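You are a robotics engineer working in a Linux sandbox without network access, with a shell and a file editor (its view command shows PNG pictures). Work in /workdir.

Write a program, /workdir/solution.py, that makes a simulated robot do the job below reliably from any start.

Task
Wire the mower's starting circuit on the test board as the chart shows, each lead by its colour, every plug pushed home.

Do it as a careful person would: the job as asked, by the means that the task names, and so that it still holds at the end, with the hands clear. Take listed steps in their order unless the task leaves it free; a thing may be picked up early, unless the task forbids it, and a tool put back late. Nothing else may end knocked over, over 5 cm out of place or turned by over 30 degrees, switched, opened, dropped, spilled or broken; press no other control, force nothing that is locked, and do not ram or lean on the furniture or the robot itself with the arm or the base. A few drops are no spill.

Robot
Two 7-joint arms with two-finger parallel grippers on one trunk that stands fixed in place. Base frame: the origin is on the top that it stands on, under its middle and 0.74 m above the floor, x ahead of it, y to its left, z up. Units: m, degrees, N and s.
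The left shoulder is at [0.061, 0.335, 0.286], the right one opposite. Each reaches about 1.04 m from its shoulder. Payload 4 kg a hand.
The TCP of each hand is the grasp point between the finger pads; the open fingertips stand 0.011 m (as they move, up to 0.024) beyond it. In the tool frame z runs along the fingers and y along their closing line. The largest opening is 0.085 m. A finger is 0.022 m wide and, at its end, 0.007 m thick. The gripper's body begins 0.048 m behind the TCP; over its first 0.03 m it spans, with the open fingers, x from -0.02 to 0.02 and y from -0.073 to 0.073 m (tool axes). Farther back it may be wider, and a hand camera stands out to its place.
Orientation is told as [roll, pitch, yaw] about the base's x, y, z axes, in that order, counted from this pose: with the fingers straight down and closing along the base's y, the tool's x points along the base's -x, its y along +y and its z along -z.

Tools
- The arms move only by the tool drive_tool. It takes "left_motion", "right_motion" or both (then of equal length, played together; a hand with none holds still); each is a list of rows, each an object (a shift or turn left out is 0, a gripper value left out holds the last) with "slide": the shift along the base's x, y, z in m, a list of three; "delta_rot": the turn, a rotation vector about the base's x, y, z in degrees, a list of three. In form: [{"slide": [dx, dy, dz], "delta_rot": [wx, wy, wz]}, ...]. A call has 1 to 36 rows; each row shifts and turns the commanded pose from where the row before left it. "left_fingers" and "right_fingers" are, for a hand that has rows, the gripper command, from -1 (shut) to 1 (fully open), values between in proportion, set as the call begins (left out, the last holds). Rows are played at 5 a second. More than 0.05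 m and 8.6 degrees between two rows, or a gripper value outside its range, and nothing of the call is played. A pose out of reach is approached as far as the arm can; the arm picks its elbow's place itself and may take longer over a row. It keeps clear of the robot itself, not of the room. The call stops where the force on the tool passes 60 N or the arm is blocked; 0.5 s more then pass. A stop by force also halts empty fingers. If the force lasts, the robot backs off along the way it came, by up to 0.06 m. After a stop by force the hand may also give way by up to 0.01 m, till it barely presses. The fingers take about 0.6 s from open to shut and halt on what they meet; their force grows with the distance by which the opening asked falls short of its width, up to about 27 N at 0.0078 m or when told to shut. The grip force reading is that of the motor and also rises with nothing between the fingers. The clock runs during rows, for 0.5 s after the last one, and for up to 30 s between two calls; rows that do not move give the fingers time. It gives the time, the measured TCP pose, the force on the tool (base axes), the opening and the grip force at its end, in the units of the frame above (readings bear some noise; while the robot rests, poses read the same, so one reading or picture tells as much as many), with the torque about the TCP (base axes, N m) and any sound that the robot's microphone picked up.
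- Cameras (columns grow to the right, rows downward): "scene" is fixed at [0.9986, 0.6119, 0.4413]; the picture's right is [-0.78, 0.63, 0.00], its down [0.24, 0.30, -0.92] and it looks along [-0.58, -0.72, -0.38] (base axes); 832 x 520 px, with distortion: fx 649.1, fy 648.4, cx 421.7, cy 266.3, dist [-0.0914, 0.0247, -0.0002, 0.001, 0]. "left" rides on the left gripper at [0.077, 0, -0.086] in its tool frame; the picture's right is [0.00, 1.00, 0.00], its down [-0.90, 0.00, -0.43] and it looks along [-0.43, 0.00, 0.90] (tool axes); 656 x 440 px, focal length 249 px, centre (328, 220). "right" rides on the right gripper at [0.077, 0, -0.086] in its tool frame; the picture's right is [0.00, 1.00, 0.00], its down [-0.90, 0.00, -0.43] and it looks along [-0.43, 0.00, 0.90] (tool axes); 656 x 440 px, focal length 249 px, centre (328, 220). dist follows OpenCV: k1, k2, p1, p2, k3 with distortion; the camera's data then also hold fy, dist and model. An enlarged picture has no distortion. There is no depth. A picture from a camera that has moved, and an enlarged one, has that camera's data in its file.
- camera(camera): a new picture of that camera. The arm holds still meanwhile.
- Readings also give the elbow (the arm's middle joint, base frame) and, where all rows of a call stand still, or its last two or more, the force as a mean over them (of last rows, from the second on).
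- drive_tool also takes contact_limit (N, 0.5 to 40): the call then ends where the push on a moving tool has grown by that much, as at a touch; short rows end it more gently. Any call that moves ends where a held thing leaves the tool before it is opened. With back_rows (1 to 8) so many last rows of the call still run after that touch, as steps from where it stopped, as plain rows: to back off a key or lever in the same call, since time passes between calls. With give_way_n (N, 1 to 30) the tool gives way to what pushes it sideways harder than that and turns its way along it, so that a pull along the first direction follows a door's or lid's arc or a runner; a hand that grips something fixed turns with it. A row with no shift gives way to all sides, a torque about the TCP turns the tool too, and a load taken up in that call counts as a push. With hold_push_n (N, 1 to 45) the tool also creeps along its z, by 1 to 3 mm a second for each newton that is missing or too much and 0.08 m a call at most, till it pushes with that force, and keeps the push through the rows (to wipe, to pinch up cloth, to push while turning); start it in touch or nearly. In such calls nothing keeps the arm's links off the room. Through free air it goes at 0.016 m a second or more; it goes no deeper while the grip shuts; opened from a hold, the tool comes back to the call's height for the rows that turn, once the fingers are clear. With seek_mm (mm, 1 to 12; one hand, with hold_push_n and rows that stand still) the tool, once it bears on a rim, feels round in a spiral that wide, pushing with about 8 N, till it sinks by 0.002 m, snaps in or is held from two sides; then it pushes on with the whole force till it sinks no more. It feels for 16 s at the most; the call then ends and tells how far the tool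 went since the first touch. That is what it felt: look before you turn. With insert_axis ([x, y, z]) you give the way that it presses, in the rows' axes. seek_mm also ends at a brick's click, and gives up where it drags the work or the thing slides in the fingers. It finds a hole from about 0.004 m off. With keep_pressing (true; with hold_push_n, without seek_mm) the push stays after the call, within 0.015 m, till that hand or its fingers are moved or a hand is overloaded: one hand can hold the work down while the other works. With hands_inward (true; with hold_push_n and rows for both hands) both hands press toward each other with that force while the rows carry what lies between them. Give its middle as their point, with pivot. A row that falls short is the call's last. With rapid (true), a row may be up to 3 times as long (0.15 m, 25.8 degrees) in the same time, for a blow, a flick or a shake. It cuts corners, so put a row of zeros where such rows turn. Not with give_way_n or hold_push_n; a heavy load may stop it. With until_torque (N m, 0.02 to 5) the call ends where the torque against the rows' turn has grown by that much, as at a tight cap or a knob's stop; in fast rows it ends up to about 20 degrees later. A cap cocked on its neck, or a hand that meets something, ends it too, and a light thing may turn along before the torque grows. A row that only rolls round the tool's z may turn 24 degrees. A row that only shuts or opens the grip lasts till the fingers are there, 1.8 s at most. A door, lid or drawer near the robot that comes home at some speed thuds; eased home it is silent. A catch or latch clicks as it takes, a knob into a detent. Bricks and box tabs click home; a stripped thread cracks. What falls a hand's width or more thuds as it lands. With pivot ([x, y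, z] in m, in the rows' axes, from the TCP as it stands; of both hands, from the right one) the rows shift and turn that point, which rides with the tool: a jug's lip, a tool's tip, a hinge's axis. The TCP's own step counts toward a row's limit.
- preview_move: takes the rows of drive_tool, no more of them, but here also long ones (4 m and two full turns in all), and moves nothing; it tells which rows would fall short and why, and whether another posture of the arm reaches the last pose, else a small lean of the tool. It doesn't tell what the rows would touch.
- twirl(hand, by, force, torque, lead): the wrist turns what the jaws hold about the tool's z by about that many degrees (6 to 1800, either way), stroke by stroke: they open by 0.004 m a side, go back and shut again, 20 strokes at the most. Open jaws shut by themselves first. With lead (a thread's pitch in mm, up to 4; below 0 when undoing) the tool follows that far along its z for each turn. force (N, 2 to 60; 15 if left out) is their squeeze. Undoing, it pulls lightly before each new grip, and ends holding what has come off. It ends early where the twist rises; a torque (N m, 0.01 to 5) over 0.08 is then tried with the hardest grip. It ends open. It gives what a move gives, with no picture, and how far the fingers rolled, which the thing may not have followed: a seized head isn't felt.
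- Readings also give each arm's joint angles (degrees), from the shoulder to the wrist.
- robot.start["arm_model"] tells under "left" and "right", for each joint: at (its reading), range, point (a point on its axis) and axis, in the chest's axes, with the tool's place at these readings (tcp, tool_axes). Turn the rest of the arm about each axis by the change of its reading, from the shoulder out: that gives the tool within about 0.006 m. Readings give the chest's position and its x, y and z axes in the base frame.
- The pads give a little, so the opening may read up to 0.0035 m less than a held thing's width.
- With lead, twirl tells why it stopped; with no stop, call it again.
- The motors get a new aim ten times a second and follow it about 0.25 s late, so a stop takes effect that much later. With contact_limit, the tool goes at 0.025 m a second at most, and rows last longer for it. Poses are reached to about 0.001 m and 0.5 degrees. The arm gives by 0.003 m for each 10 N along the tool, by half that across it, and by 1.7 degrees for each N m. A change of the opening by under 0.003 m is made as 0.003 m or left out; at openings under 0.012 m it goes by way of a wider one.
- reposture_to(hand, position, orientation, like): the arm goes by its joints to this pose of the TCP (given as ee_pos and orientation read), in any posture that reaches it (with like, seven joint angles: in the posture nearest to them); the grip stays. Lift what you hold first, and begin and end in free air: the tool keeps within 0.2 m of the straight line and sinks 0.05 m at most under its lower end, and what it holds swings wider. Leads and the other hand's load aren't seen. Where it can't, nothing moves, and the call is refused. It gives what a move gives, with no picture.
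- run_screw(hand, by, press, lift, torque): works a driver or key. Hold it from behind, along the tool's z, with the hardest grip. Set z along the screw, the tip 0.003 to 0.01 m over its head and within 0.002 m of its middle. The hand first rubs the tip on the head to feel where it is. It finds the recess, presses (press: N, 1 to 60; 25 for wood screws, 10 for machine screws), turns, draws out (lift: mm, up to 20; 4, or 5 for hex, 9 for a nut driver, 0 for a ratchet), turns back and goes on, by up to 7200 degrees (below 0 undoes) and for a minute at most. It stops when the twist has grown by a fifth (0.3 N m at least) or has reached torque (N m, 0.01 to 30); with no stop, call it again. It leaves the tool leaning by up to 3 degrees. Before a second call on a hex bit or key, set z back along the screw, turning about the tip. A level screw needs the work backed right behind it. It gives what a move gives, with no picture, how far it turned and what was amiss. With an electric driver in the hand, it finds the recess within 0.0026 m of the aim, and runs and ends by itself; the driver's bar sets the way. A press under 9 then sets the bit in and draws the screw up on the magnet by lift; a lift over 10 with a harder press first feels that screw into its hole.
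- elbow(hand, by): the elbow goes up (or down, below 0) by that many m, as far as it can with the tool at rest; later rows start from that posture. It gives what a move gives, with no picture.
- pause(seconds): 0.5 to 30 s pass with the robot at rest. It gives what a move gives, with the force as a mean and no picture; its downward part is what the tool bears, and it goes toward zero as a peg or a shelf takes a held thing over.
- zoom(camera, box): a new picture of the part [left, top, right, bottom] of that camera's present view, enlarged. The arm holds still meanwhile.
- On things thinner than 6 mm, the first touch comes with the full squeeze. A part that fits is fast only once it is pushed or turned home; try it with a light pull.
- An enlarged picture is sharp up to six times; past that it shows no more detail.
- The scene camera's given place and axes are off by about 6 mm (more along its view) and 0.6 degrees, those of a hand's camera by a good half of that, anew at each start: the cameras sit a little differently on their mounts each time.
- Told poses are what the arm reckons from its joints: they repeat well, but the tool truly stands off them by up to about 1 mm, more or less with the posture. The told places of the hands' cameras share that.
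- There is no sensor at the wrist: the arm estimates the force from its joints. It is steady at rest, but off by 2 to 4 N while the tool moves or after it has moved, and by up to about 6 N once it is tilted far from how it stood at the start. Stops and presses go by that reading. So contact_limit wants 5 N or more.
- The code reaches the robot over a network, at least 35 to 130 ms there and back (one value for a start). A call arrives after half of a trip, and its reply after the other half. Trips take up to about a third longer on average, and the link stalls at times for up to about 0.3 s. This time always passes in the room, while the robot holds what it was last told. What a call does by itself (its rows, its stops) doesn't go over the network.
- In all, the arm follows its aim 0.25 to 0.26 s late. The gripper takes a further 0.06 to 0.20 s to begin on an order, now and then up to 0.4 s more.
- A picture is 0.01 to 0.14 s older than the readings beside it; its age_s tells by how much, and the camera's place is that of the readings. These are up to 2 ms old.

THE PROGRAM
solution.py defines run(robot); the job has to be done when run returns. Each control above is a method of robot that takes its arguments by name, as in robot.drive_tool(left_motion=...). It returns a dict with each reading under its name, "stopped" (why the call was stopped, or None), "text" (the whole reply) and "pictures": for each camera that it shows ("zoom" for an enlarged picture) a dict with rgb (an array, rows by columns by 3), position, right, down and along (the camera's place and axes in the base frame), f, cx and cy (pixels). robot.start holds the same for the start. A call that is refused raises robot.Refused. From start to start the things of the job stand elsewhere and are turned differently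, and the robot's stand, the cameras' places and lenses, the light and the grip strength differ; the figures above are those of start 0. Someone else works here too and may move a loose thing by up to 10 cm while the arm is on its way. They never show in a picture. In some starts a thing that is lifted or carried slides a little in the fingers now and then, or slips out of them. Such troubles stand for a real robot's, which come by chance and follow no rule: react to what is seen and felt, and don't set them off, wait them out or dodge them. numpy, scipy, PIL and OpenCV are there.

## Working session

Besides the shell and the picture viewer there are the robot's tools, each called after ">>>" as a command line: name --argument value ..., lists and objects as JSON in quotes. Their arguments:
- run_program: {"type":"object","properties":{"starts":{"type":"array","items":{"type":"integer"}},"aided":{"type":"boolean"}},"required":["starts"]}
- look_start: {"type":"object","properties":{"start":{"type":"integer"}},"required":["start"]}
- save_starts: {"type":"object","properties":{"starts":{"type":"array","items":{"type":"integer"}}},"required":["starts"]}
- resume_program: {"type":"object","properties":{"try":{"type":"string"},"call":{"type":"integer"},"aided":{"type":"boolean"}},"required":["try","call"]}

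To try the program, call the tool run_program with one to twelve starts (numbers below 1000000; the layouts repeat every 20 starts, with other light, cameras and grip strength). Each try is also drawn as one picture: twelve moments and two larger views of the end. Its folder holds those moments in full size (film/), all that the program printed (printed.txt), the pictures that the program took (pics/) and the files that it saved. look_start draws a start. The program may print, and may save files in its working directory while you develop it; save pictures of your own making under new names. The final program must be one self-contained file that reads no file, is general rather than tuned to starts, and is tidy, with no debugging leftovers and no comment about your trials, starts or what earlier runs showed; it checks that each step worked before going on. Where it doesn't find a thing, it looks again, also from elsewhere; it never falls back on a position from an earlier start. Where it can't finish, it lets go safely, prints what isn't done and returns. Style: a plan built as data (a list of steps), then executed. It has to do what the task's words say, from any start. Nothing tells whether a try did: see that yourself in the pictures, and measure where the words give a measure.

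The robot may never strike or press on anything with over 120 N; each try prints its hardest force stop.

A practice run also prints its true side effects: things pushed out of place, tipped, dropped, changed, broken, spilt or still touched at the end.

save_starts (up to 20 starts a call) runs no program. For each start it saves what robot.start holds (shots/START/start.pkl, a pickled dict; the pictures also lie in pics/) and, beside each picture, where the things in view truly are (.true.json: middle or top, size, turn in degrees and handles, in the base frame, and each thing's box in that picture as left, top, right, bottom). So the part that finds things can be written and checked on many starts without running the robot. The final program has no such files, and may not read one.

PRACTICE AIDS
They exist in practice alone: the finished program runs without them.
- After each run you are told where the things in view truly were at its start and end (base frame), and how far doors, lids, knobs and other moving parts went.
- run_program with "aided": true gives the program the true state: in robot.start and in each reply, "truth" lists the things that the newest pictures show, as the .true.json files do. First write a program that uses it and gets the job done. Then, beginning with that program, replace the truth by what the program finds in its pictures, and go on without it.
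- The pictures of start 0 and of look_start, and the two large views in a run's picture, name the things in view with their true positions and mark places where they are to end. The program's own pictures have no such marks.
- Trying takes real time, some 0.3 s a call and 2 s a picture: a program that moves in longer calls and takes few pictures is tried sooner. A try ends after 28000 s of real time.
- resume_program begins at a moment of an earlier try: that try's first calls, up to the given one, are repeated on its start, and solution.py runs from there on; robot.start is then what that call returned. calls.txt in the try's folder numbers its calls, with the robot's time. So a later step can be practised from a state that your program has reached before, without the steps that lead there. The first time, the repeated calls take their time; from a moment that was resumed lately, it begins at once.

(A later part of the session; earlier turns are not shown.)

>>> run_program --starts '[0]' --aided true

```text
start 0: the program ran to its end; ended at 16 s after 24 calls; force stops 0; side effects: none; picture: runs/002_start0/film.png
truly, at the start (base frame, m): red lead middle [0.424, -0.547, 0.001]; red plug middle [0.546, -0.518, 0.006], turned 115.0 degrees; red plug middle [0.526, -0.475, 0.006], turned 115.0 degrees; blue lead middle [0.338, 0.18, 0.003]; blue plug middle [0.432, 0.141, 0.006], turned 84.0 degrees; blue plug middle [0.437, 0.189, 0.006], turned 84.0 degrees; black lead middle [0.418, -0.359, 0.003]; black plug middle [0.535, -0.403, 0.006], turned 81.0 degrees; black plug middle [0.543, -0.355, 0.006], turned 81.0 degrees; yellow lead middle [0.338, 0.284, 0.003]; yellow plug middle [0.458, 0.276, 0.006], turned 98.0 degrees; yellow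 plug middle [0.452, 0.324, 0.006], turned 98.0 degrees; wiring chart middle [0.189, 0.011, 0.133], turned 91.0 degrees
truly, at the end (base frame, m): red lead middle [0.424, -0.547, 0.001]; red plug middle [0.546, -0.518, 0.006], turned 115.0 degrees; red plug middle [0.526, -0.475, 0.006], turned 115.0 degrees; blue lead middle [0.338, 0.18, 0.003]; blue plug middle [0.432, 0.141, 0.006], turned 84.0 degrees; blue plug middle [0.437, 0.189, 0.006], turned 84.0 degrees; black lead middle [0.418, -0.359, 0.003]; black plug middle [0.535, -0.403, 0.006], turned 81.0 degrees; black plug middle [0.543, -0.355, 0.006], turned 81.0 degrees; yellow lead middle [0.338, 0.284, 0.003]; yellow plug middle [0.458, 0.276, 0.006], turned 98.0 degrees; yellow plug middle [0.452, 0.324, 0.006], turned 98.0 degrees; rusty rewind spring middle [0.532, 0.49, 0.006], turned 90.0 degrees; yellow scrap tray middle [0.342, 0.46, 0.014], turned 90.0 degrees
.2, 60.2, 68.4, 52.1, -52.5, 117.7, -175.4]
right_elbow: [0.3349, -0.085, 0.49]
right joints allow a turn about the tool's z of: [0.0, -360.0]
chest position: [-0.0001, -0.0, 0.2858]
chest axes: [[1.0, -0.0001, 0.0], [0.0001, 1.0, 0.0], [0.0, 0.0, 1.0]] []
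v3 taken ['stopped', 'text', 'taken', 'truth', 'pictures'] ['right']
z3 2.00 times; it has an f, cx and cy of its own ['stopped', 'text', '2.00 times; it has an f, cx and cy of its own', 'truth', 'pictures'] ['zoom']
time: 12.6
left_ee_pos: [0.5003, 0.3492, 0.2998]
left_orientation: [0.0, 0.0, 0.0]
left_ft_force: [-1.3, 0.2, -0.9]
left_ft_torque: [-0.22, -0.28, 0.2]
left_opening: 0.0851
left_finger_force: 0.1
left_joint angles: [-22.5, 21.4, -28.8, 84.2, 10.4, 77.1, 173.0]
left_elbow: [0.197, 0.3932, 0.6789]
right_ee_pos: [0.451, -0.099, 0.2508]
right_orientation: [-0.2, 0.0, -0.3]
right_ft_force: [0.6, -0.1, 0.3]
right_ft_torque: [0.13, 0.12, 0.0]
right_opening: 0.0851
right_finger_force: 0.1
right_joint angles: [76.3, 44.8, 86.5, 90.4, -44.6, 87.1, -168.8]
right_elbow: [0.142, -0.04, 0.58]
right joints allow a turn about the tool's z of: [20.0, -360.0]
chest position: [-0.0001, -0.0, 0.2858]
chest axes: [[1.0, 0.0, 0.0], [0.0, 1.0, 0.0], [0.0, 0.0, 1.0]] []
v4 taken ['stopped', 'text', 'taken', 'truth', 'pictures'] ['right']
z4 2.00 times; it has an f, cx and cy of its own ['stopped', 'text', '2.00 times; it has an f, cx and cy of its own', 'truth', 'pictures'] ['zoom']
time: 16.0
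left_ee_pos: [0.5005, 0.3492, 0.2998]
left_orientation: [0.0, 0.0, 0.0]
left_ft_force: [-1.3, 0.2, -1.0]
left_ft_torque: [-0.24, -0.28, 0.18]
left_opening: 0.0851
left_finger_force: 0.1
left_joint angles: [-22.5, 21.4, -28.8, 84.2, 10.4, 77.1, 173.0]
left_elbow: [0.197, 0.3932, 0.6789]
right_ee_pos: [0.5499, -0.3797, 0.0795]
right_orientation: [-0.1, 20.0, 0.3]
right_ft_force: [-0.4, -2.3, 0.8]
right_ft_torque: [0.46, 0.1, -0.09]
right_opening: 0.0851
right_finger_force: 0.0
right_joint angles: [23.2, 66.3, 65.7, 72.0, -46.3, 91.8, -141.1]
right_elbow: [0.42, -0.186, 0.4503]
right joints allow a turn about the tool's z of: [40.0, -360.0]
chest position: [-0.0001, -0.0, 0.2858]
chest axes: [[1.0, 0.0, 0.0], [0.0, 1.0, 0.0], [0.0, 0.0, 1.0]] []
v5 taken ['stopped', 'text', 'taken', 'truth', 'pictures'] ['right']
z5 2.00 times; it has an f, cx and cy of its own ['stopped', 'text', '2.00 times; it has an f, cx and cy of its own', 'truth', 'pictures'] ['zoom']
grip taken ['stopped', 'text', 'taken', 'truth', 'pictures'] ['scene']
```

```bash
cd /workdir; ls -R runs/002_start0; cat runs/002_start0/calls.txt; python3 -c "
from PIL import Image
import glob
for f in sorted(glob.glob('runs/002_start0/pics/*.png')): print(f, Image.open(f).size)"
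```

```text
runs/002_start0:
calls.txt
film
film.png
log.pkl
pics
printed.txt
solution.py

runs/002_start0/film:
00_0s.png
01_0s.png
02_6s.png
03_6s.png
04_11s.png
05_11s.png
06_16s.png
07_16s.png
08_16s.png
09_16s.png
10_16s.png
11_16s.png

runs/002_start0/pics:
000_left.json
000_left.png
000_right.json
000_right.png
000_scene.json
000_scene.png
001_zoom.json
001_zoom.png
002_zoom.json
002_zoom.png
003_zoom.json
003_zoom.png
004_zoom.json
004_zoom.png
008_right.json
008_right.png
009_zoom.json
009_zoom.png
011_right.json
011_right.png
012_zoom.json
012_zoom.png
014_right.json
014_right.png
015_zoom.json
015_zoom.png
018_right.json
018_right.png
019_zoom.json
019_zoom.png
021_right.json
021_right.png
022_zoom.json
022_zoom.png
025_right.json
025_right.png
026_zoom.json
026_zoom.png
027_scene.json
027_scene.png
1 0.1 s zoom
2 0.2 s zoom
3 0.3 s zoom
4 0.5 s zoom
5 3.3 s drive_tool
6 5.6 s drive_tool
7 5.7 s camera
8 5.8 s zoom
9 7.2 s drive_tool
10 7.3 s camera
11 7.5 s zoom
12 8.9 s drive_tool
13 9.1 s camera
14 9.2 s zoom
15 10.8 s drive_tool
16 10.9 s camera
17 11.0 s zoom
18 12.6 s drive_tool
19 12.7 s camera
20 12.9 s zoom
21 16.0 s drive_tool
22 16.1 s camera
23 16.3 s zoom
24 16.4 s camera
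runs/002_start0/pics/000_left.png (656, 440)
runs/002_start0/pics/000_right.png (656, 440)
runs/002_start0/pics/000_scene.png (832, 520)
runs/002_start0/pics/001_zoom.png (832, 518)
runs/002_start0/pics/002_zoom.png (832, 518)
runs/002_start0/pics/003_zoom.png (832, 518)
runs/002_start0/pics/004_zoom.png (832, 518)
runs/002_start0/pics/008_right.png (656, 440)
runs/002_start0/pics/009_zoom.png (656, 440)
runs/002_start0/pics/011_right.png (656, 440)
runs/002_start0/pics/012_zoom.png (656, 440)
runs/002_start0/pics/014_right.png (656, 440)
runs/002_start0/pics/015_zoom.png (656, 440)
runs/002_start0/pics/018_right.png (656, 440)
runs/002_start0/pics/019_zoom.png (656, 440)
runs/002_start0/pics/021_right.png (656, 440)
runs/002_start0/pics/022_zoom.png (656, 440)
runs/002_start0/pics/025_right.png (656, 440)
runs/002_start0/pics/026_zoom.png (656, 440)
runs/002_start0/pics/027_scene.png (832, 520)
```

```bash
cd /workdir; cat > w/mont.py <<'EOF'
import sys
from PIL import Image, ImageDraw
def mont(out, files, cols=2, scale=1.0, label=True):
    ims=[Image.open(f).convert('RGB') for f in files]
    ims=[i.resize((int(i.width*scale),int(i.height*scale)),Image.LANCZOS) for i in ims]
    w=max(i.width for i in ims); h=max(i.height for i in ims)
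    rows=(len(ims)+cols-1)//cols
    im=Image.new('RGB',(w*cols,h*rows))
    for k,i in enumerate(ims):
        if label: ImageDraw.Draw(i).text((3,3),files[k].split('/')[-1],fill=(0,255,0))
        im.paste(i,((k%cols)*w,(k//cols)*h))
    im.save(out)
if __name__=='__main__':
    mont(sys.argv[1],sys.argv[4:],int(sys.argv[2]),float(sys.argv[3]))
EOF
P=runs/002_start0/pics; python3 w/mont.py w/a.png 2 1 $P/00[1-4]_zoom.png; python3 w/mont.py w/b.png 2 1 $P/008_right.png $P/009_zoom.png $P/011_right.png $P/012_zoom.png $P/018_right.png $P/026_zoom.png
```

```text
(no output)
```

View /workdir/w/a.png

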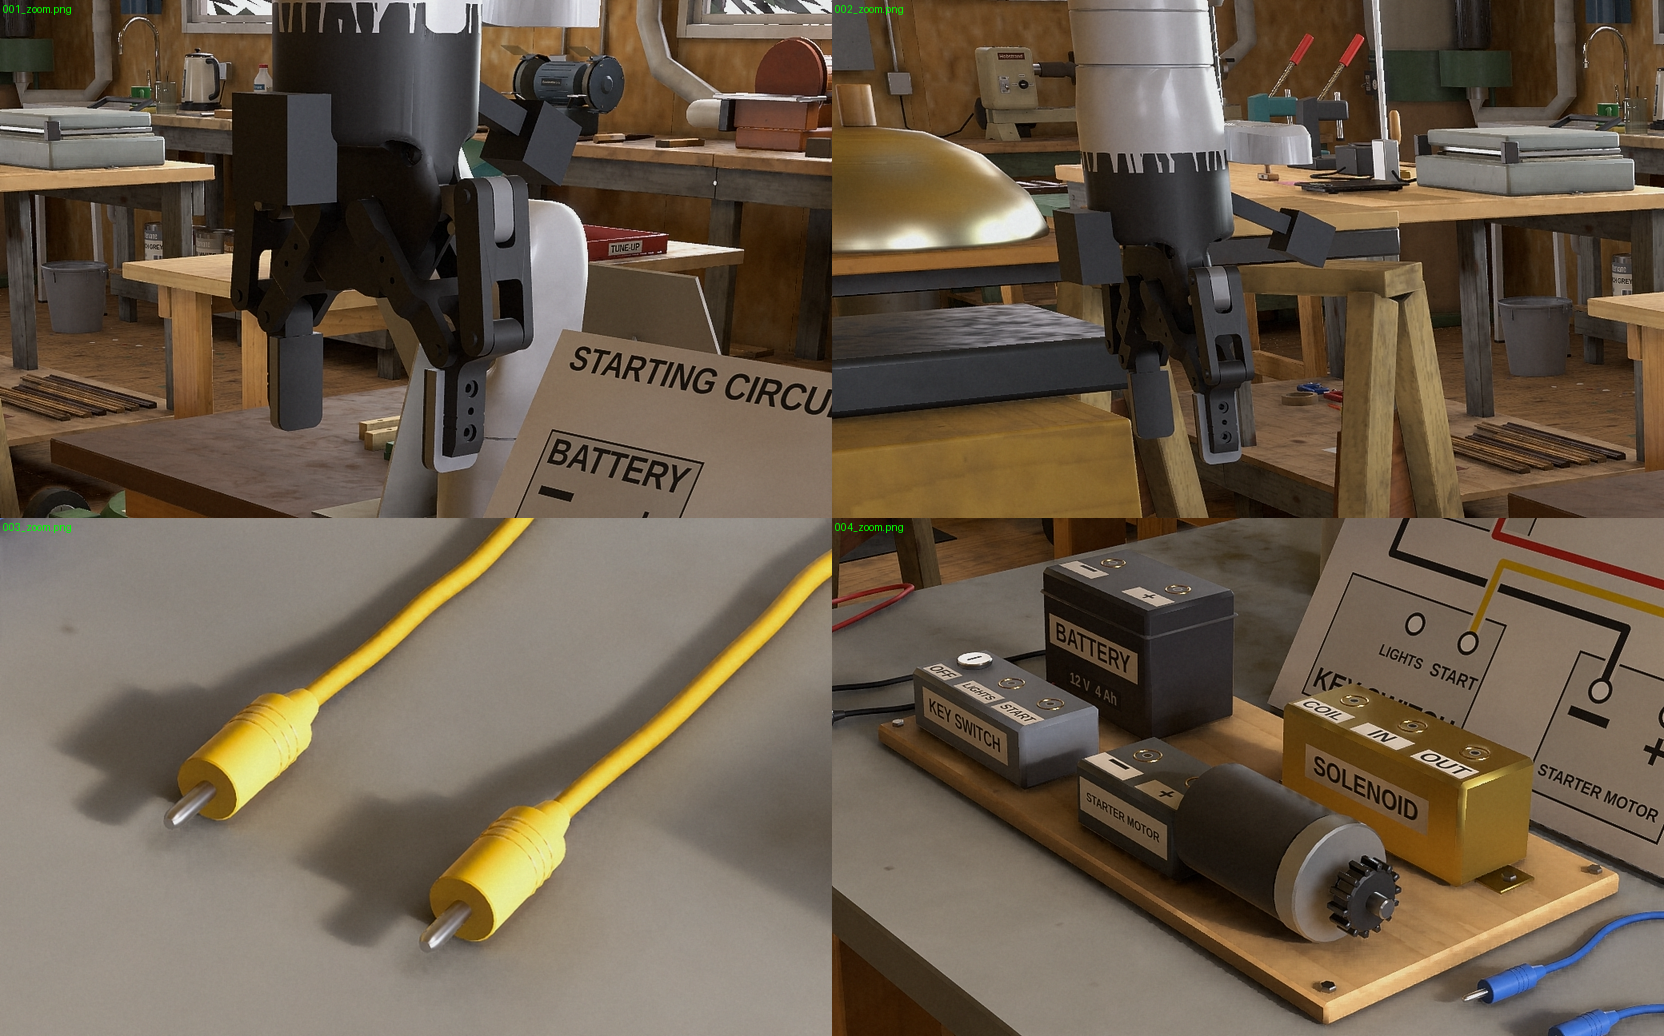

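View /workdir/w/b.png

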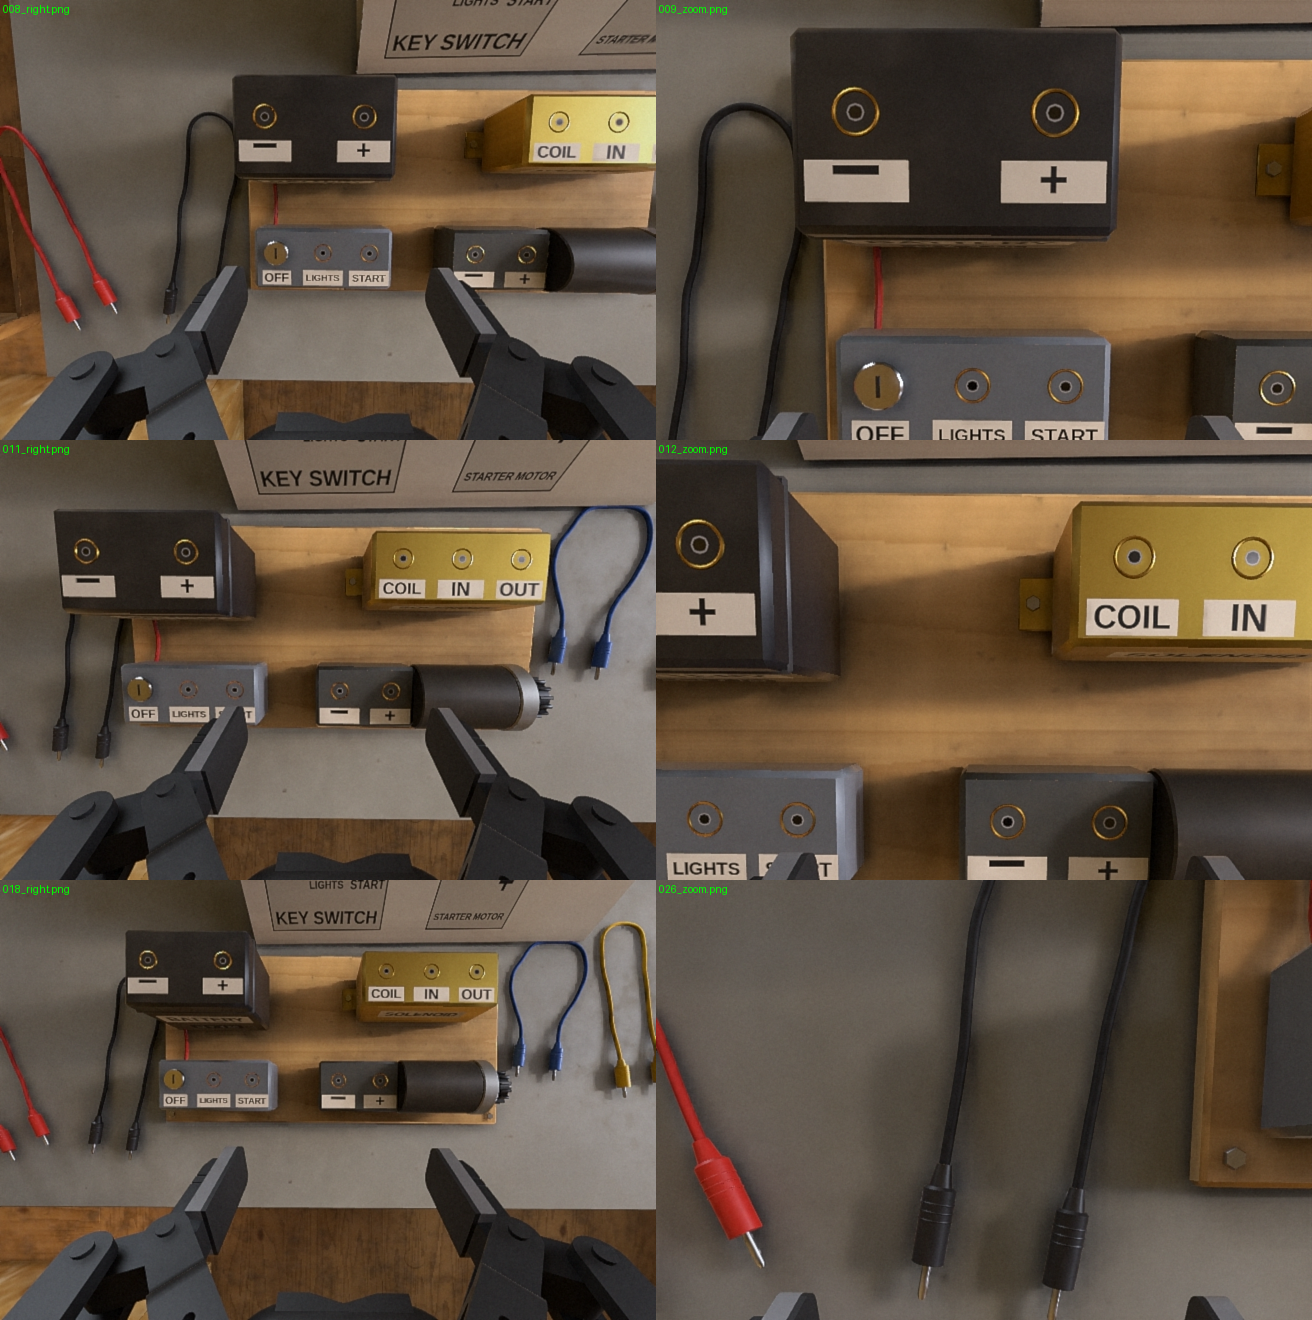

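```bash
cd /workdir; cat > w/util.py <<'EOF'
import numpy as np, pickle, cv2, json
from scipy.spatial.transform import Rotation as Rot
from PIL import Image
def loadpic(path):
    d=json.load(open(path.replace('.png','.json')))
    d={k:(np.array(v) if isinstance(v,list) else v) for k,v in d.items()}
    d['rgb']=np.array(Image.open(path).convert('RGB')); return d
def Rm(c): return np.array([c['right'],c['down'],c['along']])
def proj(c,P):
    q=(np.atleast_2d(P)-c['position'])@Rm(c).T
    x=q[:,0]/q[:,2]; y=q[:,1]/q[:,2]
    if 'dist' in c:
        k1,k2,p1,p2,k3=c['dist']; r2=x*x+y*y; s=1+k1*r2+k2*r2**2+k3*r2**3
        x,y=x*s+2*p1*x*y+p2*(r2+2*x*x), y*s+p1*(r2+2*y*y)+2*p2*x*y
    return np.c_[x*c['f']+c['cx'],y*c.get('fy',c['f'])+c['cy']]
def ray(c,u,v):
    d=np.array([(u-c['cx'])/c['f'],(v-c['cy'])/c.get('fy',c['f']),1])@Rm(c); return d/np.linalg.norm(d)
def tri(obs):
    A=np.zeros((3,3));b=np.zeros(3)
    for c,u,v in obs:
        d=ray(c,u,v); M=np.eye(3)-np.outer(d,d); A+=M; b+=M@c['position']
    P=np.linalg.solve(A,b)
    return P,[np.round(proj(c,P)[0]-[u,v],1) for c,u,v in obs]
def onz(c,u,v,z):
    d=ray(c,u,v); return c['position']+d*(z-c['position'][2])/d[2]
EOF
python3 - <<'EOF'
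import sys; sys.path.insert(0,'w')
from util import *
np.set_printoptions(precision=4,suppress=True)
P='runs/002_start0/pics/'
a=loadpic(P+'008_right.png'); b=loadpic(P+'011_right.png'); c=loadpic(P+'018_right.png'); za=loadpic(P+'009_zoom.png'); zb=loadpic(P+'012_zoom.png'); s=loadpic(P+'004_zoom.png')
print({k:v for k,v in za.items() if k!='rgb'})
print({k:v for k,v in a.items() if k!='rgb'})
pts={'B-':[(a,264.5,116),(b,86,111),(c,148,79)],
'B+':[(a,364,117),(b,186,112),(c,223,80)],
'COIL':[(a,559.5,122),(b,403,118.5),(c,386.5,91)],
'IN':[(a,619,122),(b,462.5,119),(c,432,91.5)],
'LIGHTS':[(a,323,253),(b,188.5,249.5),(c,214,199.5)],
'START':[(a,369.5,253.5),(b,234.5,249.7),(c,252,200)],
'M-':[(a,476,254.5),(b,340,251),(c,339,200.5)],
'M+':[(a,527,255),(b,391,251),(c,380.5,200.5)],
'OUT':[(b,521.5,119.5),(c,477,92)],
'key':[(a,276,253),(b,139,249.5),(c,174,199.5)],
}
for k,o in pts.items(): print(k,*tri(o))
EOF
```

```text
{'position': array([ 0.4166, -0.2202,  0.2775]), 'right': array([ 0.0013,  1.    , -0.0027]), 'down': array([ 0.9955, -0.001 ,  0.0944]), 'along': array([ 0.0944, -0.0029, -0.9955]), 'f': 497.5, 'cx': 328.0, 'cy': 320.0, 'age_s': 0.027}
{'position': array([ 0.4165, -0.2203,  0.2777]), 'right': array([ 0.0012,  1.    , -0.0031]), 'down': array([ 0.9955, -0.0009,  0.0947]), 'along': array([ 0.0947, -0.0033, -0.9955]), 'f': 248.8, 'cx': 328.0, 'cy': 220.0, 'age_s': 0.041}
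B- [ 0.3613 -0.2641  0.1011] [array([ 0.4, -0.5]), array([0.8, 0.1]), array([-0.8,  0.2])]
B+ [ 0.3621 -0.196   0.1015] [array([ 0.3, -0.6]), array([0.7, 0.4]), array([-0.6,  0.1])]
COIL [ 0.3592 -0.0412  0.0775] [array([-0.3, -0.1]), array([0.7, 0.5]), array([-0.4, -0.3])]
IN [0.3592 0.0052 0.077 ] [array([-0.5,  0.1]), array([0.6, 0.5]), array([-0.2, -0.4])]
LIGHTS [ 0.4673 -0.2255  0.0559] [array([ 0.1, -0.4]), array([0.4, 0.3]), array([-0.5,  0. ])]
START [ 0.4676 -0.1836  0.0565] [array([-0.1, -0.4]), array([0.5, 0.6]), array([-0.4, -0.2])]
M- [ 0.4684 -0.0884  0.0578] [array([-0.2, -0.3]), array([0.7, 0.5]), array([-0.4, -0.2])]
M+ [ 0.4686 -0.0427  0.0579] [array([-0.2, -0.6]), array([0.5, 0.8]), array([-0.3, -0.1])]
OUT [0.358  0.0537 0.0731] [array([-0.1,  0. ]), array([ 0., -0.])]
key [ 0.4669 -0.2678  0.0584] [array([-0.1, -0.1]), array([1. , 0.5]), array([-0.7, -0.4])]
```

```bash
cd /workdir; cat > w/lib0.py <<'EOF'
import numpy as np, pickle
from scipy.spatial.transform import Rotation as Rot
np.set_printoptions(precision=4,suppress=True,linewidth=200)
R0=np.diag([-1.,1,-1])
def E(r,p,y): return Rot.from_euler('xyz',[r,p,y],degrees=True).as_matrix()@R0
def eul(R): return Rot.from_matrix(R@R0.T).as_euler('xyz',degrees=True)
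def Rz(d): return Rot.from_euler('z',d,degrees=True).as_matrix()
def Ry(d): return Rot.from_euler('y',d,degrees=True).as_matrix()
def lean(az,t):
    "camera side faces azimuth az; tool tilted by t toward the camera side"
    return Rz(az)@Ry(-t)@np.diag([1.,-1,-1])
class B:
    def __init__(s,robot): s.robot=robot; s.r=robot.start; s.log=[]; s.n=0
    def pose(s,h): return np.array(s.r[h+'_ee_pos']), E(*s.r[h+'_orientation'])
    def took(s,r,h):
        s.r=r
        extra={k:v for k,v in r.items() if not k.startswith(('left_','right_','chest')) and k not in('text','pictures','truth','time','stopped')}
        print(r['time'],h,r[h+'_ee_pos'],r[h+'_orientation'],'F',r[h+'_ft_force'],'op',r[h+'_opening'],r[h+'_finger_force'],'q',r[h+'_joint angles'],r['stopped'],extra); return r
    def go(s,h,p,R=None,step=.04,fingers=None,**k):
        p0,Ra=s.pose(h)
        if R is None: R=Ra
        w=Rot.from_matrix(R@Ra.T).as_rotvec(degrees=True); d=np.array(p)-p0
        n=min(36,max(2,int(np.ceil(max(np.linalg.norm(d)/step,np.linalg.norm(w)/8)))))
        if fingers is not None: k[h+'_fingers']=fingers
        return s.took(s.robot.drive_tool(**{h+'_motion':[{'slide':list(d/n),'delta_rot':list(w/n)}]*n},**k),h)
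    def grip(s,h,v,n=4):
        return s.took(s.robot.drive_tool(**{h+'_motion':[{}]*n,h+'_fingers':v}),h)
    def shot(s,name,cam,box=None):
        r=s.robot.camera(camera=cam) if box is None else s.robot.zoom(camera=cam,box=[float(x) for x in box])
        s.log.append((name,cam,list(r['pictures'].values())[0],{k:v for k,v in s.r.items() if k!='pictures'},r.get('truth')))
        return r
    def around(s,name,cam,P,half):
        c=s.robot.start['pictures'][cam]
        if cam=='scene':
            q=np.array([c['right'],c['down'],c['along']])@(np.array(P)-c['position'])
        else:
            p,R=s.pose(cam); q=np.array([[0,1,0],[-.902,0,-.432],[-.432,0,.902]])@(R.T@(np.array(P)-p)-[.077,0,-.086])
        u,v=q[:2]/q[2]*c['f']+[c['cx'],c['cy']]; H,W=c['rgb'].shape[:2]; hh=half*H/W
        u=np.clip(u,half,W-half); v=np.clip(v,hh,H-hh)
        return s.shot(name,cam,[u-half,v-hh,u+half,v+hh])
    def save(s): pickle.dump(s.log,open('log.pkl','wb'))
EOF
cat w/lib0.py > solution.py; cat >> solution.py <<'EOF'
def run(robot):
    b=B(robot)
    try:
        b.go('left',[.5,.4,.3],lean(180,0))
        b.go('right',[.5,-.3,.25],lean(90,0))
        print(robot.preview_move(right_motion=[{'delta_rot':[0,0,-90]}])['text'])
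        C=np.array([.41,-.11,.07])
        def view(name,az,t,d,C=C):
            R=lean(az,t); cam=C-d*(R@[-.432,0,.902]); b.go('right',cam-R@[.077,0,-.086],R)
            b.shot(name,'right')
            for y in(-.1,.1): b.around(name+'z','right',C+[0,y,0],130)
        view('a',90,25,.26)
        view('b',0,25,.26)
        view('c',0,-10,.26)
        view('d',-60,0,.3)
        view('e',45,0,.3)
        view('f',100,0,.3)
    finally: b.save()
EOF
```

```text
(no output)
```

>>> run_program --starts '[0]' --aided true

```text
start 0: the program ran to its end; ended at 12 s after 27 calls; force stops 0; side effects: none; picture: runs/003_start0/film.png
truly, at the start (base frame, m): red lead middle [0.424, -0.547, 0.001]; red plug middle [0.546, -0.518, 0.006], turned 115.0 degrees; red plug middle [0.526, -0.475, 0.006], turned 115.0 degrees; blue lead middle [0.338, 0.18, 0.003]; blue plug middle [0.432, 0.141, 0.006], turned 84.0 degrees; blue plug middle [0.437, 0.189, 0.006], turned 84.0 degrees; black lead middle [0.418, -0.359, 0.003]; black plug middle [0.535, -0.403, 0.006], turned 81.0 degrees; black plug middle [0.543, -0.355, 0.006], turned 81.0 degrees; yellow lead middle [0.338, 0.284, 0.003]; yellow plug middle [0.458, 0.276, 0.006], turned 98.0 degrees; yellow plug middle [0.452, 0.324, 0.006], turned 98.0 degrees; wiring chart middle [0.189, 0.011, 0.133], turned 91.0 degrees
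truly, at the end (base frame, m): red lead middle [0.424, -0.547, 0.001]; red plug middle [0.546, -0.518, 0.006], turned 115.0 degrees; red plug middle [0.526, -0.475, 0.006], turned 115.0 degrees; blue lead middle [0.338, 0.18, 0.003]; blue plug middle [0.432, 0.141, 0.006], turned 84.0 degrees; blue plug middle [0.437, 0.189, 0.006], turned 84.0 degrees; black lead middle [0.418, -0.359, 0.003]; black plug middle [0.535, -0.403, 0.006], turned 81.0 degrees; black plug middle [0.543, -0.355, 0.006], turned 81.0 degrees; yellow lead middle [0.338, 0.284, 0.003]; yellow plug middle [0.458, 0.276, 0.006], turned 98.0 degrees; yellow plug middle [0.452, 0.324, 0.006], turned 98.0 degrees; rusty rewind spring middle [0.532, 0.49, 0.006], turned 90.0 degrees; yellow scrap tray middle [0.342, 0.46, 0.014], turned 90.0 degrees
(1 is at the shoulder); short by 0.016 m and 8.0 degrees)', "right joints allow a turn about the tool's z of": [0.0, -360.0]}
right hand would fall short: row 1 (row 1: joint 6, 7 at its end (1 is at the shoulder); short by 0.001 m and 90.0 degrees; another posture of the arm reaches the last pose)
6.0 right [0.5141, -0.3593, 0.2444] [0.6, 0.3, -60.3] F [-0.3, 0.1, 1.2] op 0.0851 0.1 q [36.1, 71.2, 119.2, 91.2, -68.7, 117.4, -175.2] None {'right hand out of reach, approached as far as the arm can': 'row 1 (row 1: joint 6, 7 at its end (1 is at the shoulder); short by 0.031 m and 5.0 degrees)', "right joints allow a turn about the tool's z of": [0.0, -360.0]}
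7.1 right [0.513, -0.3586, 0.2443] [0.5, 0.3, -60.2] F [1.0, 0.1, 1.4] op 0.0851 0.1 q [36.2, 71.2, 119.3, 91.4, -68.6, 117.4, -175.0] None {'right hand out of reach, approached as far as the arm can': 'row 1 (row 1: joint 6, 7 at its end (1 is at the shoulder); short by 0.017 m and 7.0 degrees)', "right joints allow a turn about the tool's z of": [0.0, -360.0]}
8.3 right [0.5121, -0.358, 0.2431] [0.5, 0.3, -60.8] F [1.1, -0.5, 1.7] op 0.0851 0.0 q [36.4, 71.3, 119.3, 91.7, -68.6, 117.4, -175.4] None {'right hand out of reach, approached as far as the arm can': 'row 1 (row 1: joint 6, 7 at its end (1 is at the shoulder); short by 0.015 m and 7.0 degrees)', "right joints allow a turn about the tool's z of": [0.0, -360.0]}
9.5 right [0.5108, -0.3582, 0.2432] [0.5, 0.3, -60.8] F [1.1, -0.2, 1.1] op 0.0851 0.0 q [36.5, 71.3, 119.4, 92.0, -68.4, 117.3, -175.2] None {'right hand out of reach, approached as far as the arm can': 'row 1 (row 1: joint 6, 7 at its end (1 is at the shoulder); short by 0.009 m and 7.0 degrees)', "right joints allow a turn about the tool's z of": [0.0, -360.0]}
10.7 right [0.51, -0.3575, 0.2434] [0.5, 0.3, -61.3] F [0.6, -0.7, 0.7] op 0.0851 0.0 q [36.6, 71.3, 119.5, 92.1, -68.3, 117.4, -175.6] None {'right hand out of reach, approached as far as the arm can': 'row 1 (row 1: joint 6, 7 at its end (1 is at the shoulder); short by 0.028 m and 7.0 degrees)', "right joints allow a turn about the tool's z of": [0.0, -360.0]}
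11.9 right [0.5071, -0.3539, 0.2431] [0.6, 0.3, -61.3] F [-0.2, -0.1, 0.4] op 0.0851 0.1 q [37.3, 71.3, 119.7, 92.8, -68.0, 117.4, -175.6] None {'right hand out of reach, approached as far as the arm can': 'row 1 (row 1: joint 6, 7 at its end (1 is at the shoulder); short by 0.035 m and 2.0 degrees)', "right joints allow a turn about the tool's z of": [0.0, -360.0]}
```

```bash
cd /workdir; cat >> w/lib0.py <<'EOF'
def skew(a): return np.array([[0,-a[2],a[1]],[a[2],0,-a[0]],[-a[1],a[0],0]])
class Kin:
    def __init__(s,start,h):
        m=start['arm_model'][h]; C=np.array(start['chest axes']).T; c=np.array(start['chest position'])
        s.at=np.radians(m['at']); s.lo,s.hi=np.radians(m['range']).T
        s.pt=np.array(m['point'])@C.T+c; s.ax=np.array(m['axis'])@C.T; s.ax/=np.linalg.norm(s.ax,axis=1)[:,None]
        s.tcp=C@m['tcp']+c; s.R=C@np.array(m['tool_axes']).T
        s.K=np.array([skew(a) for a in s.ax]); s.K2=s.K@s.K
    def fk(s,q):
        q=np.atleast_2d(q); n=len(q); d=q-s.at
        R=np.tile(np.eye(3),(n,1,1)); t=np.zeros((n,3)); P=np.empty((n,7,3)); A=np.empty((n,7,3))
        for i in range(7):
            P[:,i]=R@s.pt[i]+t; A[:,i]=R@s.ax[i]
            R=R@(np.eye(3)+np.sin(d[:,i])[:,None,None]*s.K[i]+(1-np.cos(d[:,i]))[:,None,None]*s.K2[i])
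            t=P[:,i]-R@s.pt[i]
        return R@s.tcp+t,R@s.R,P,A
    def ik(s,p,R,q,it=40,pull=None):
        q=np.atleast_2d(q).copy()
        for k in range(it):
            pp,RR,P,A=s.fk(q)
            e=np.c_[p-pp,.3*Rot.from_matrix(R@RR.transpose(0,2,1)).as_rotvec()]
            J=np.concatenate([np.cross(A,pp[:,None]-P),.3*A],2).transpose(0,2,1)
            Ji=J.transpose(0,2,1)@np.linalg.inv(J@J.transpose(0,2,1)+1e-4*np.eye(6))
            dq=(Ji@e[...,None])[...,0]
            if pull is not None and k<it-5:
                g=pull(q); dq+=g-(Ji@(J@g[...,None]))[...,0]
            dq*=np.minimum(1,.4/(np.abs(dq).max(1)+1e-9))[:,None]
            q=np.clip(q+dq,s.lo,s.hi)
        return q,np.linalg.norm(e,axis=1)
    def up(s,p,R):
        "elbow-up posture"
        sg=-s.ax[0][2]; W=np.array(p)-.31*R[:,2]-s.pt[1]; a=np.arctan2(W[1],W[0])
        seeds=np.array([[-sg*a,.5,0,1.4,j5,1.2,j7] for j5 in(0,) for j7 in(-2,0,2)])
        q,e=s.ik(p,R,seeds,60,lambda q:-.3*q*[0,0,1,0,0,0,0])
        return np.degrees(q[np.argmin(e*100+np.abs(q[:,6])*.01)]),e.min()
def repost(b,h,p,R):
    k=Kin(b.robot.start,h); q,e=k.up(p,R); print('plan',q.round(),round(e,4))
    return b.took(b.robot.reposture_to(hand=h,position=[float(x) for x in p],orientation=[float(x) for x in eul(R)],like=[float(x) for x in q]),h)
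EOF
python3 - <<'EOF'
exec(open('w/lib0.py').read())
st=pickle.load(open('shots/0/start.pkl','rb'))
k=Kin(st,'right')
print(k.fk(np.radians([76.3, 44.8, 86.5, 90.4, -44.6, 87.1, -168.8]))[:2])
print(k.fk(np.zeros(7)))
print(Kin(st,'left').fk(np.zeros(7)))
print(k.up([.5,-.3,.25],lean(0,0)),k.up([.5,-.3,.25],lean(90,0)),k.up([.5,-.3,.05],lean(0,45)))
k=Kin(st,'left');print(k.up([.5,.3,.25],lean(0,0)),k.up([.5,.1,.25],lean(90,0)))
EOF
cat w/lib0.py > solution.py; cat >> solution.py <<'EOF'
def run(robot):
    b=B(robot)
    try:
        repost(b,'left',[.5,.4,.3],lean(0,0))
        repost(b,'right',[.5,-.3,.25],lean(0,0))
        C=np.array([.41,-.11,.07])
        def view(name,az,t,d,C=C):
            R=lean(az,t); cam=C-d*(R@[-.432,0,.902]); b.go('right',cam-R@[.077,0,-.086],R)
            b.shot(name,'right')
            for y in(-.1,.1): b.around(name+'z','right',C+[0,y,0],130)
        view('b',0,25,.26)
        view('a',-90,25,.26)
        view('d',-60,0,.3)
        view('c',0,-10,.26)
        view('e',45,0,.3)
        view('f',100,0,.3)
        b.around('g','scene',b.pose('right')[0]+[0,0,.08],150)
    finally: b.save()
EOF
```

```text
(array([[ 0.4513, -0.0991,  0.2509]]), array([[[-1.    ,  0.0052,  0.002 ],
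        [ 0.0052,  1.    , -0.0032],
        [-0.0021, -0.0032, -1.    ]]]))
(array([[ 0.06  , -0.3286,  1.3305]]), array([[[-1.    , -0.0004,  0.    ],
        [ 0.0004, -1.    , -0.    ],
        [ 0.    , -0.    ,  1.    ]]]), array([[[ 0.0598, -0.33  ,  0.1575],
        [ 0.0599, -0.3354,  0.2858],
        [ 0.0598, -0.3417,  0.4962],
        [ 0.0598, -0.3354,  0.7066],
        [ 0.0598, -0.329 ,  0.915 ],
        [ 0.0599, -0.3288,  1.021 ],
        [ 0.0599, -0.3287,  1.1884]]]), array([[[ 0.    ,  0.    ,  1.    ],
        [ 0.0002,  1.    ,  0.    ],
        [ 0.0001, -0.    , -1.    ],
        [ 0.0002,  1.    ,  0.    ],
        [ 0.0001,  0.0001, -1.    ],
        [ 0.0003,  1.    ,  0.0001],
        [-0.    ,  0.    , -1.    ]]]))
(array([[0.0599, 0.3287, 1.3304]]), array([[[-1.    , -0.0003, -0.0001],
        [ 0.0003, -1.    , -0.    ],
        [-0.0001, -0.    ,  1.    ]]]), array([[[0.06  , 0.33  , 0.1575],
        [0.06  , 0.3353, 0.2858],
        [0.0599, 0.3417, 0.4962],
        [0.06  , 0.3354, 0.7066],
        [0.0599, 0.329 , 0.9149],
        [0.0599, 0.3288, 1.0209],
        [0.0599, 0.3287, 1.1884]]]), array([[[ 0.    ,  0.    , -1.    ],
        [ 0.0001,  1.    ,  0.    ],
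        [-0.0001, -0.    ,  1.    ],
        [ 0.0002,  1.    ,  0.    ],
        [-0.0002, -0.    ,  1.    ],
        [ 0.0003,  1.    , -0.    ],
        [-0.0001, -0.    ,  1.    ]]]))
(array([ 3.7348, 20.9445,  0.0022, 91.351 , -0.0052, 67.7035, -3.7229]), np.float64(1.77781904927705e-16)) (array([ 3.7417, 20.9398, -0.0014, 91.3581, -0.0038, 67.701 , 86.2662]), np.float64(2.675440220106198e-16)) (array([  6.9013,  47.0342,  -0.6451, 145.    ,  -6.3304, -60.572 ,  -1.7516]), np.float64(0.03867486329643457))
(array([ 3.7185, 20.9258,  0.0022, 91.4017,  0.0045, 67.6758, -3.7314]), np.float64(2.0062104492726873e-16)) (array([  27.4348,   28.0389,    0.0024,   80.0864,    0.0049,   71.878 , -117.4473]), np.float64(2.0148568676319574e-16))
```

>>> run_program --starts '[0]' --aided true

```text
start 0: the program ran to its end; ended at 30 s after 27 calls; force stops 0; side effects: none; picture: runs/004_start0/film.png
truly, at the start (base frame, m): red lead middle [0.424, -0.547, 0.001]; red plug middle [0.546, -0.518, 0.006], turned 115.0 degrees; red plug middle [0.526, -0.475, 0.006], turned 115.0 degrees; blue lead middle [0.338, 0.18, 0.003]; blue plug middle [0.432, 0.141, 0.006], turned 84.0 degrees; blue plug middle [0.437, 0.189, 0.006], turned 84.0 degrees; black lead middle [0.418, -0.359, 0.003]; black plug middle [0.535, -0.403, 0.006], turned 81.0 degrees; black plug middle [0.543, -0.355, 0.006], turned 81.0 degrees; yellow lead middle [0.338, 0.284, 0.003]; yellow plug middle [0.458, 0.276, 0.006], turned 98.0 degrees; yellow plug middle [0.452, 0.324, 0.006], turned 98.0 degrees; wiring chart middle [0.189, 0.011, 0.133], turned 91.0 degrees
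truly, at the end (base frame, m): red lead middle [0.424, -0.547, 0.001]; red plug middle [0.546, -0.518, 0.006], turned 115.0 degrees; red plug middle [0.526, -0.475, 0.006], turned 115.0 degrees; blue lead middle [0.338, 0.18, 0.003]; blue plug middle [0.432, 0.141, 0.006], turned 84.0 degrees; blue plug middle [0.437, 0.189, 0.006], turned 84.0 degrees; black lead middle [0.418, -0.359, 0.003]; black plug middle [0.535, -0.403, 0.006], turned 81.0 degrees; black plug middle [0.543, -0.355, 0.006], turned 81.0 degrees; yellow lead middle [0.338, 0.284, 0.003]; yellow plug middle [0.458, 0.276, 0.006], turned 98.0 degrees; yellow plug middle [0.452, 0.324, 0.006], turned 98.0 degrees; wiring chart middle [0.189, 0.011, 0.133], turned 91.0 degrees; rusty rewind spring middle [0.532, 0.49, 0.006], turned 90.0 degrees; yellow scrap tray middle [0.342, 0.46, 0.014], turned 90.0 degrees
plan [-9. 19. -0. 84.  0. 77.  9.] 0.0
7.4 left [0.5001, 0.3997, 0.2996] [0.0, -0.3, 179.9] F [0.5, -1.7, 0.5] op 0.0851 0.1 q [-8.9, 19.6, 0.3, 83.8, -0.1, 76.9, 9.3] None {}
plan [ 4. 21.  0. 91. -0. 68. -4.] 0.0
15.1 right [0.4999, -0.2999, 0.2502] [0.0, -0.2, 180.0] F [0.3, -0.1, 1.6] op 0.0851 0.2 q [4.2, 21.0, 0.6, 91.3, -0.3, 67.9, -3.5] None {}
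17.1 right [0.3791, -0.1097, 0.2194] [-0.1, 25.3, -179.9] F [-0.5, -0.4, 1.2] op 0.0851 0.1 q [60.1, 6.6, 11.8, 124.1, 30.4, 35.9, -71.2] None {"right joints allow a turn about the tool's z of": [110.0, -250.0]}
20.5 right [0.4103, -0.0797, 0.2192] [0.1, 25.0, 89.8] F [-1.1, -0.4, 1.7] op 0.0851 0.1 q [61.5, 34.9, 24.1, 82.3, 5.5, 81.7, -131.2] None {"right joints allow a turn about the tool's z of": [100.0, -350.0]}
22.5 right [0.4365, -0.1558, 0.2553] [-0.1, -0.1, 120.3] F [0.7, -0.3, 1.9] op 0.0851 0.0 q [31.0, 17.2, 8.6, 95.9, -2.8, 67.0, -81.4] None {"right joints allow a turn about the tool's z of": [100.0, -320.0]}
25.1 right [0.4709, -0.1101, 0.2102] [0.2, -9.7, -180.0] F [0.4, -0.6, 0.5] op 0.0851 0.0 q [22.2, 32.6, -5.3, 81.1, -1.4, 75.2, -26.3] None {"right joints allow a turn about the tool's z of": [200.0, -250.0]}
27.3 right [0.4462, -0.0729, 0.254] [0.1, -0.3, -135.3] F [-0.1, 0.4, 0.9] op 0.0851 0.0 q [23.1, 24.9, -15.8, 85.7, 7.1, 70.7, 4.8] None {"right joints allow a turn about the tool's z of": [240.0, -220.0]}
29.7 right [0.4015, -0.0587, 0.2553] [-0.2, 0.1, -79.8] F [0.6, -1.0, 0.2] op 0.0851 0.1 q [17.6, 23.0, -29.5, 90.7, 11.6, 69.5, 51.0] None {"right joints allow a turn about the tool's z of": [250.0, -170.0]}
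```

```bash
cd /workdir; python3 - <<'EOF'
import sys; sys.path.insert(0,'w')
from util import *
L=pickle.load(open('runs/004_start0/log.pkl','rb'))
ims=[c['rgb'] for n,cam,c,r,t in L if cam=='right' and not n.endswith('z')]
Image.fromarray(np.vstack([np.hstack(ims[:2]),np.hstack(ims[2:4]),np.hstack(ims[4:6])])).save('w/a.png')
Image.fromarray(L[-1][2]['rgb']).save('w/b.png')
EOF
```

```text
(no output)
```

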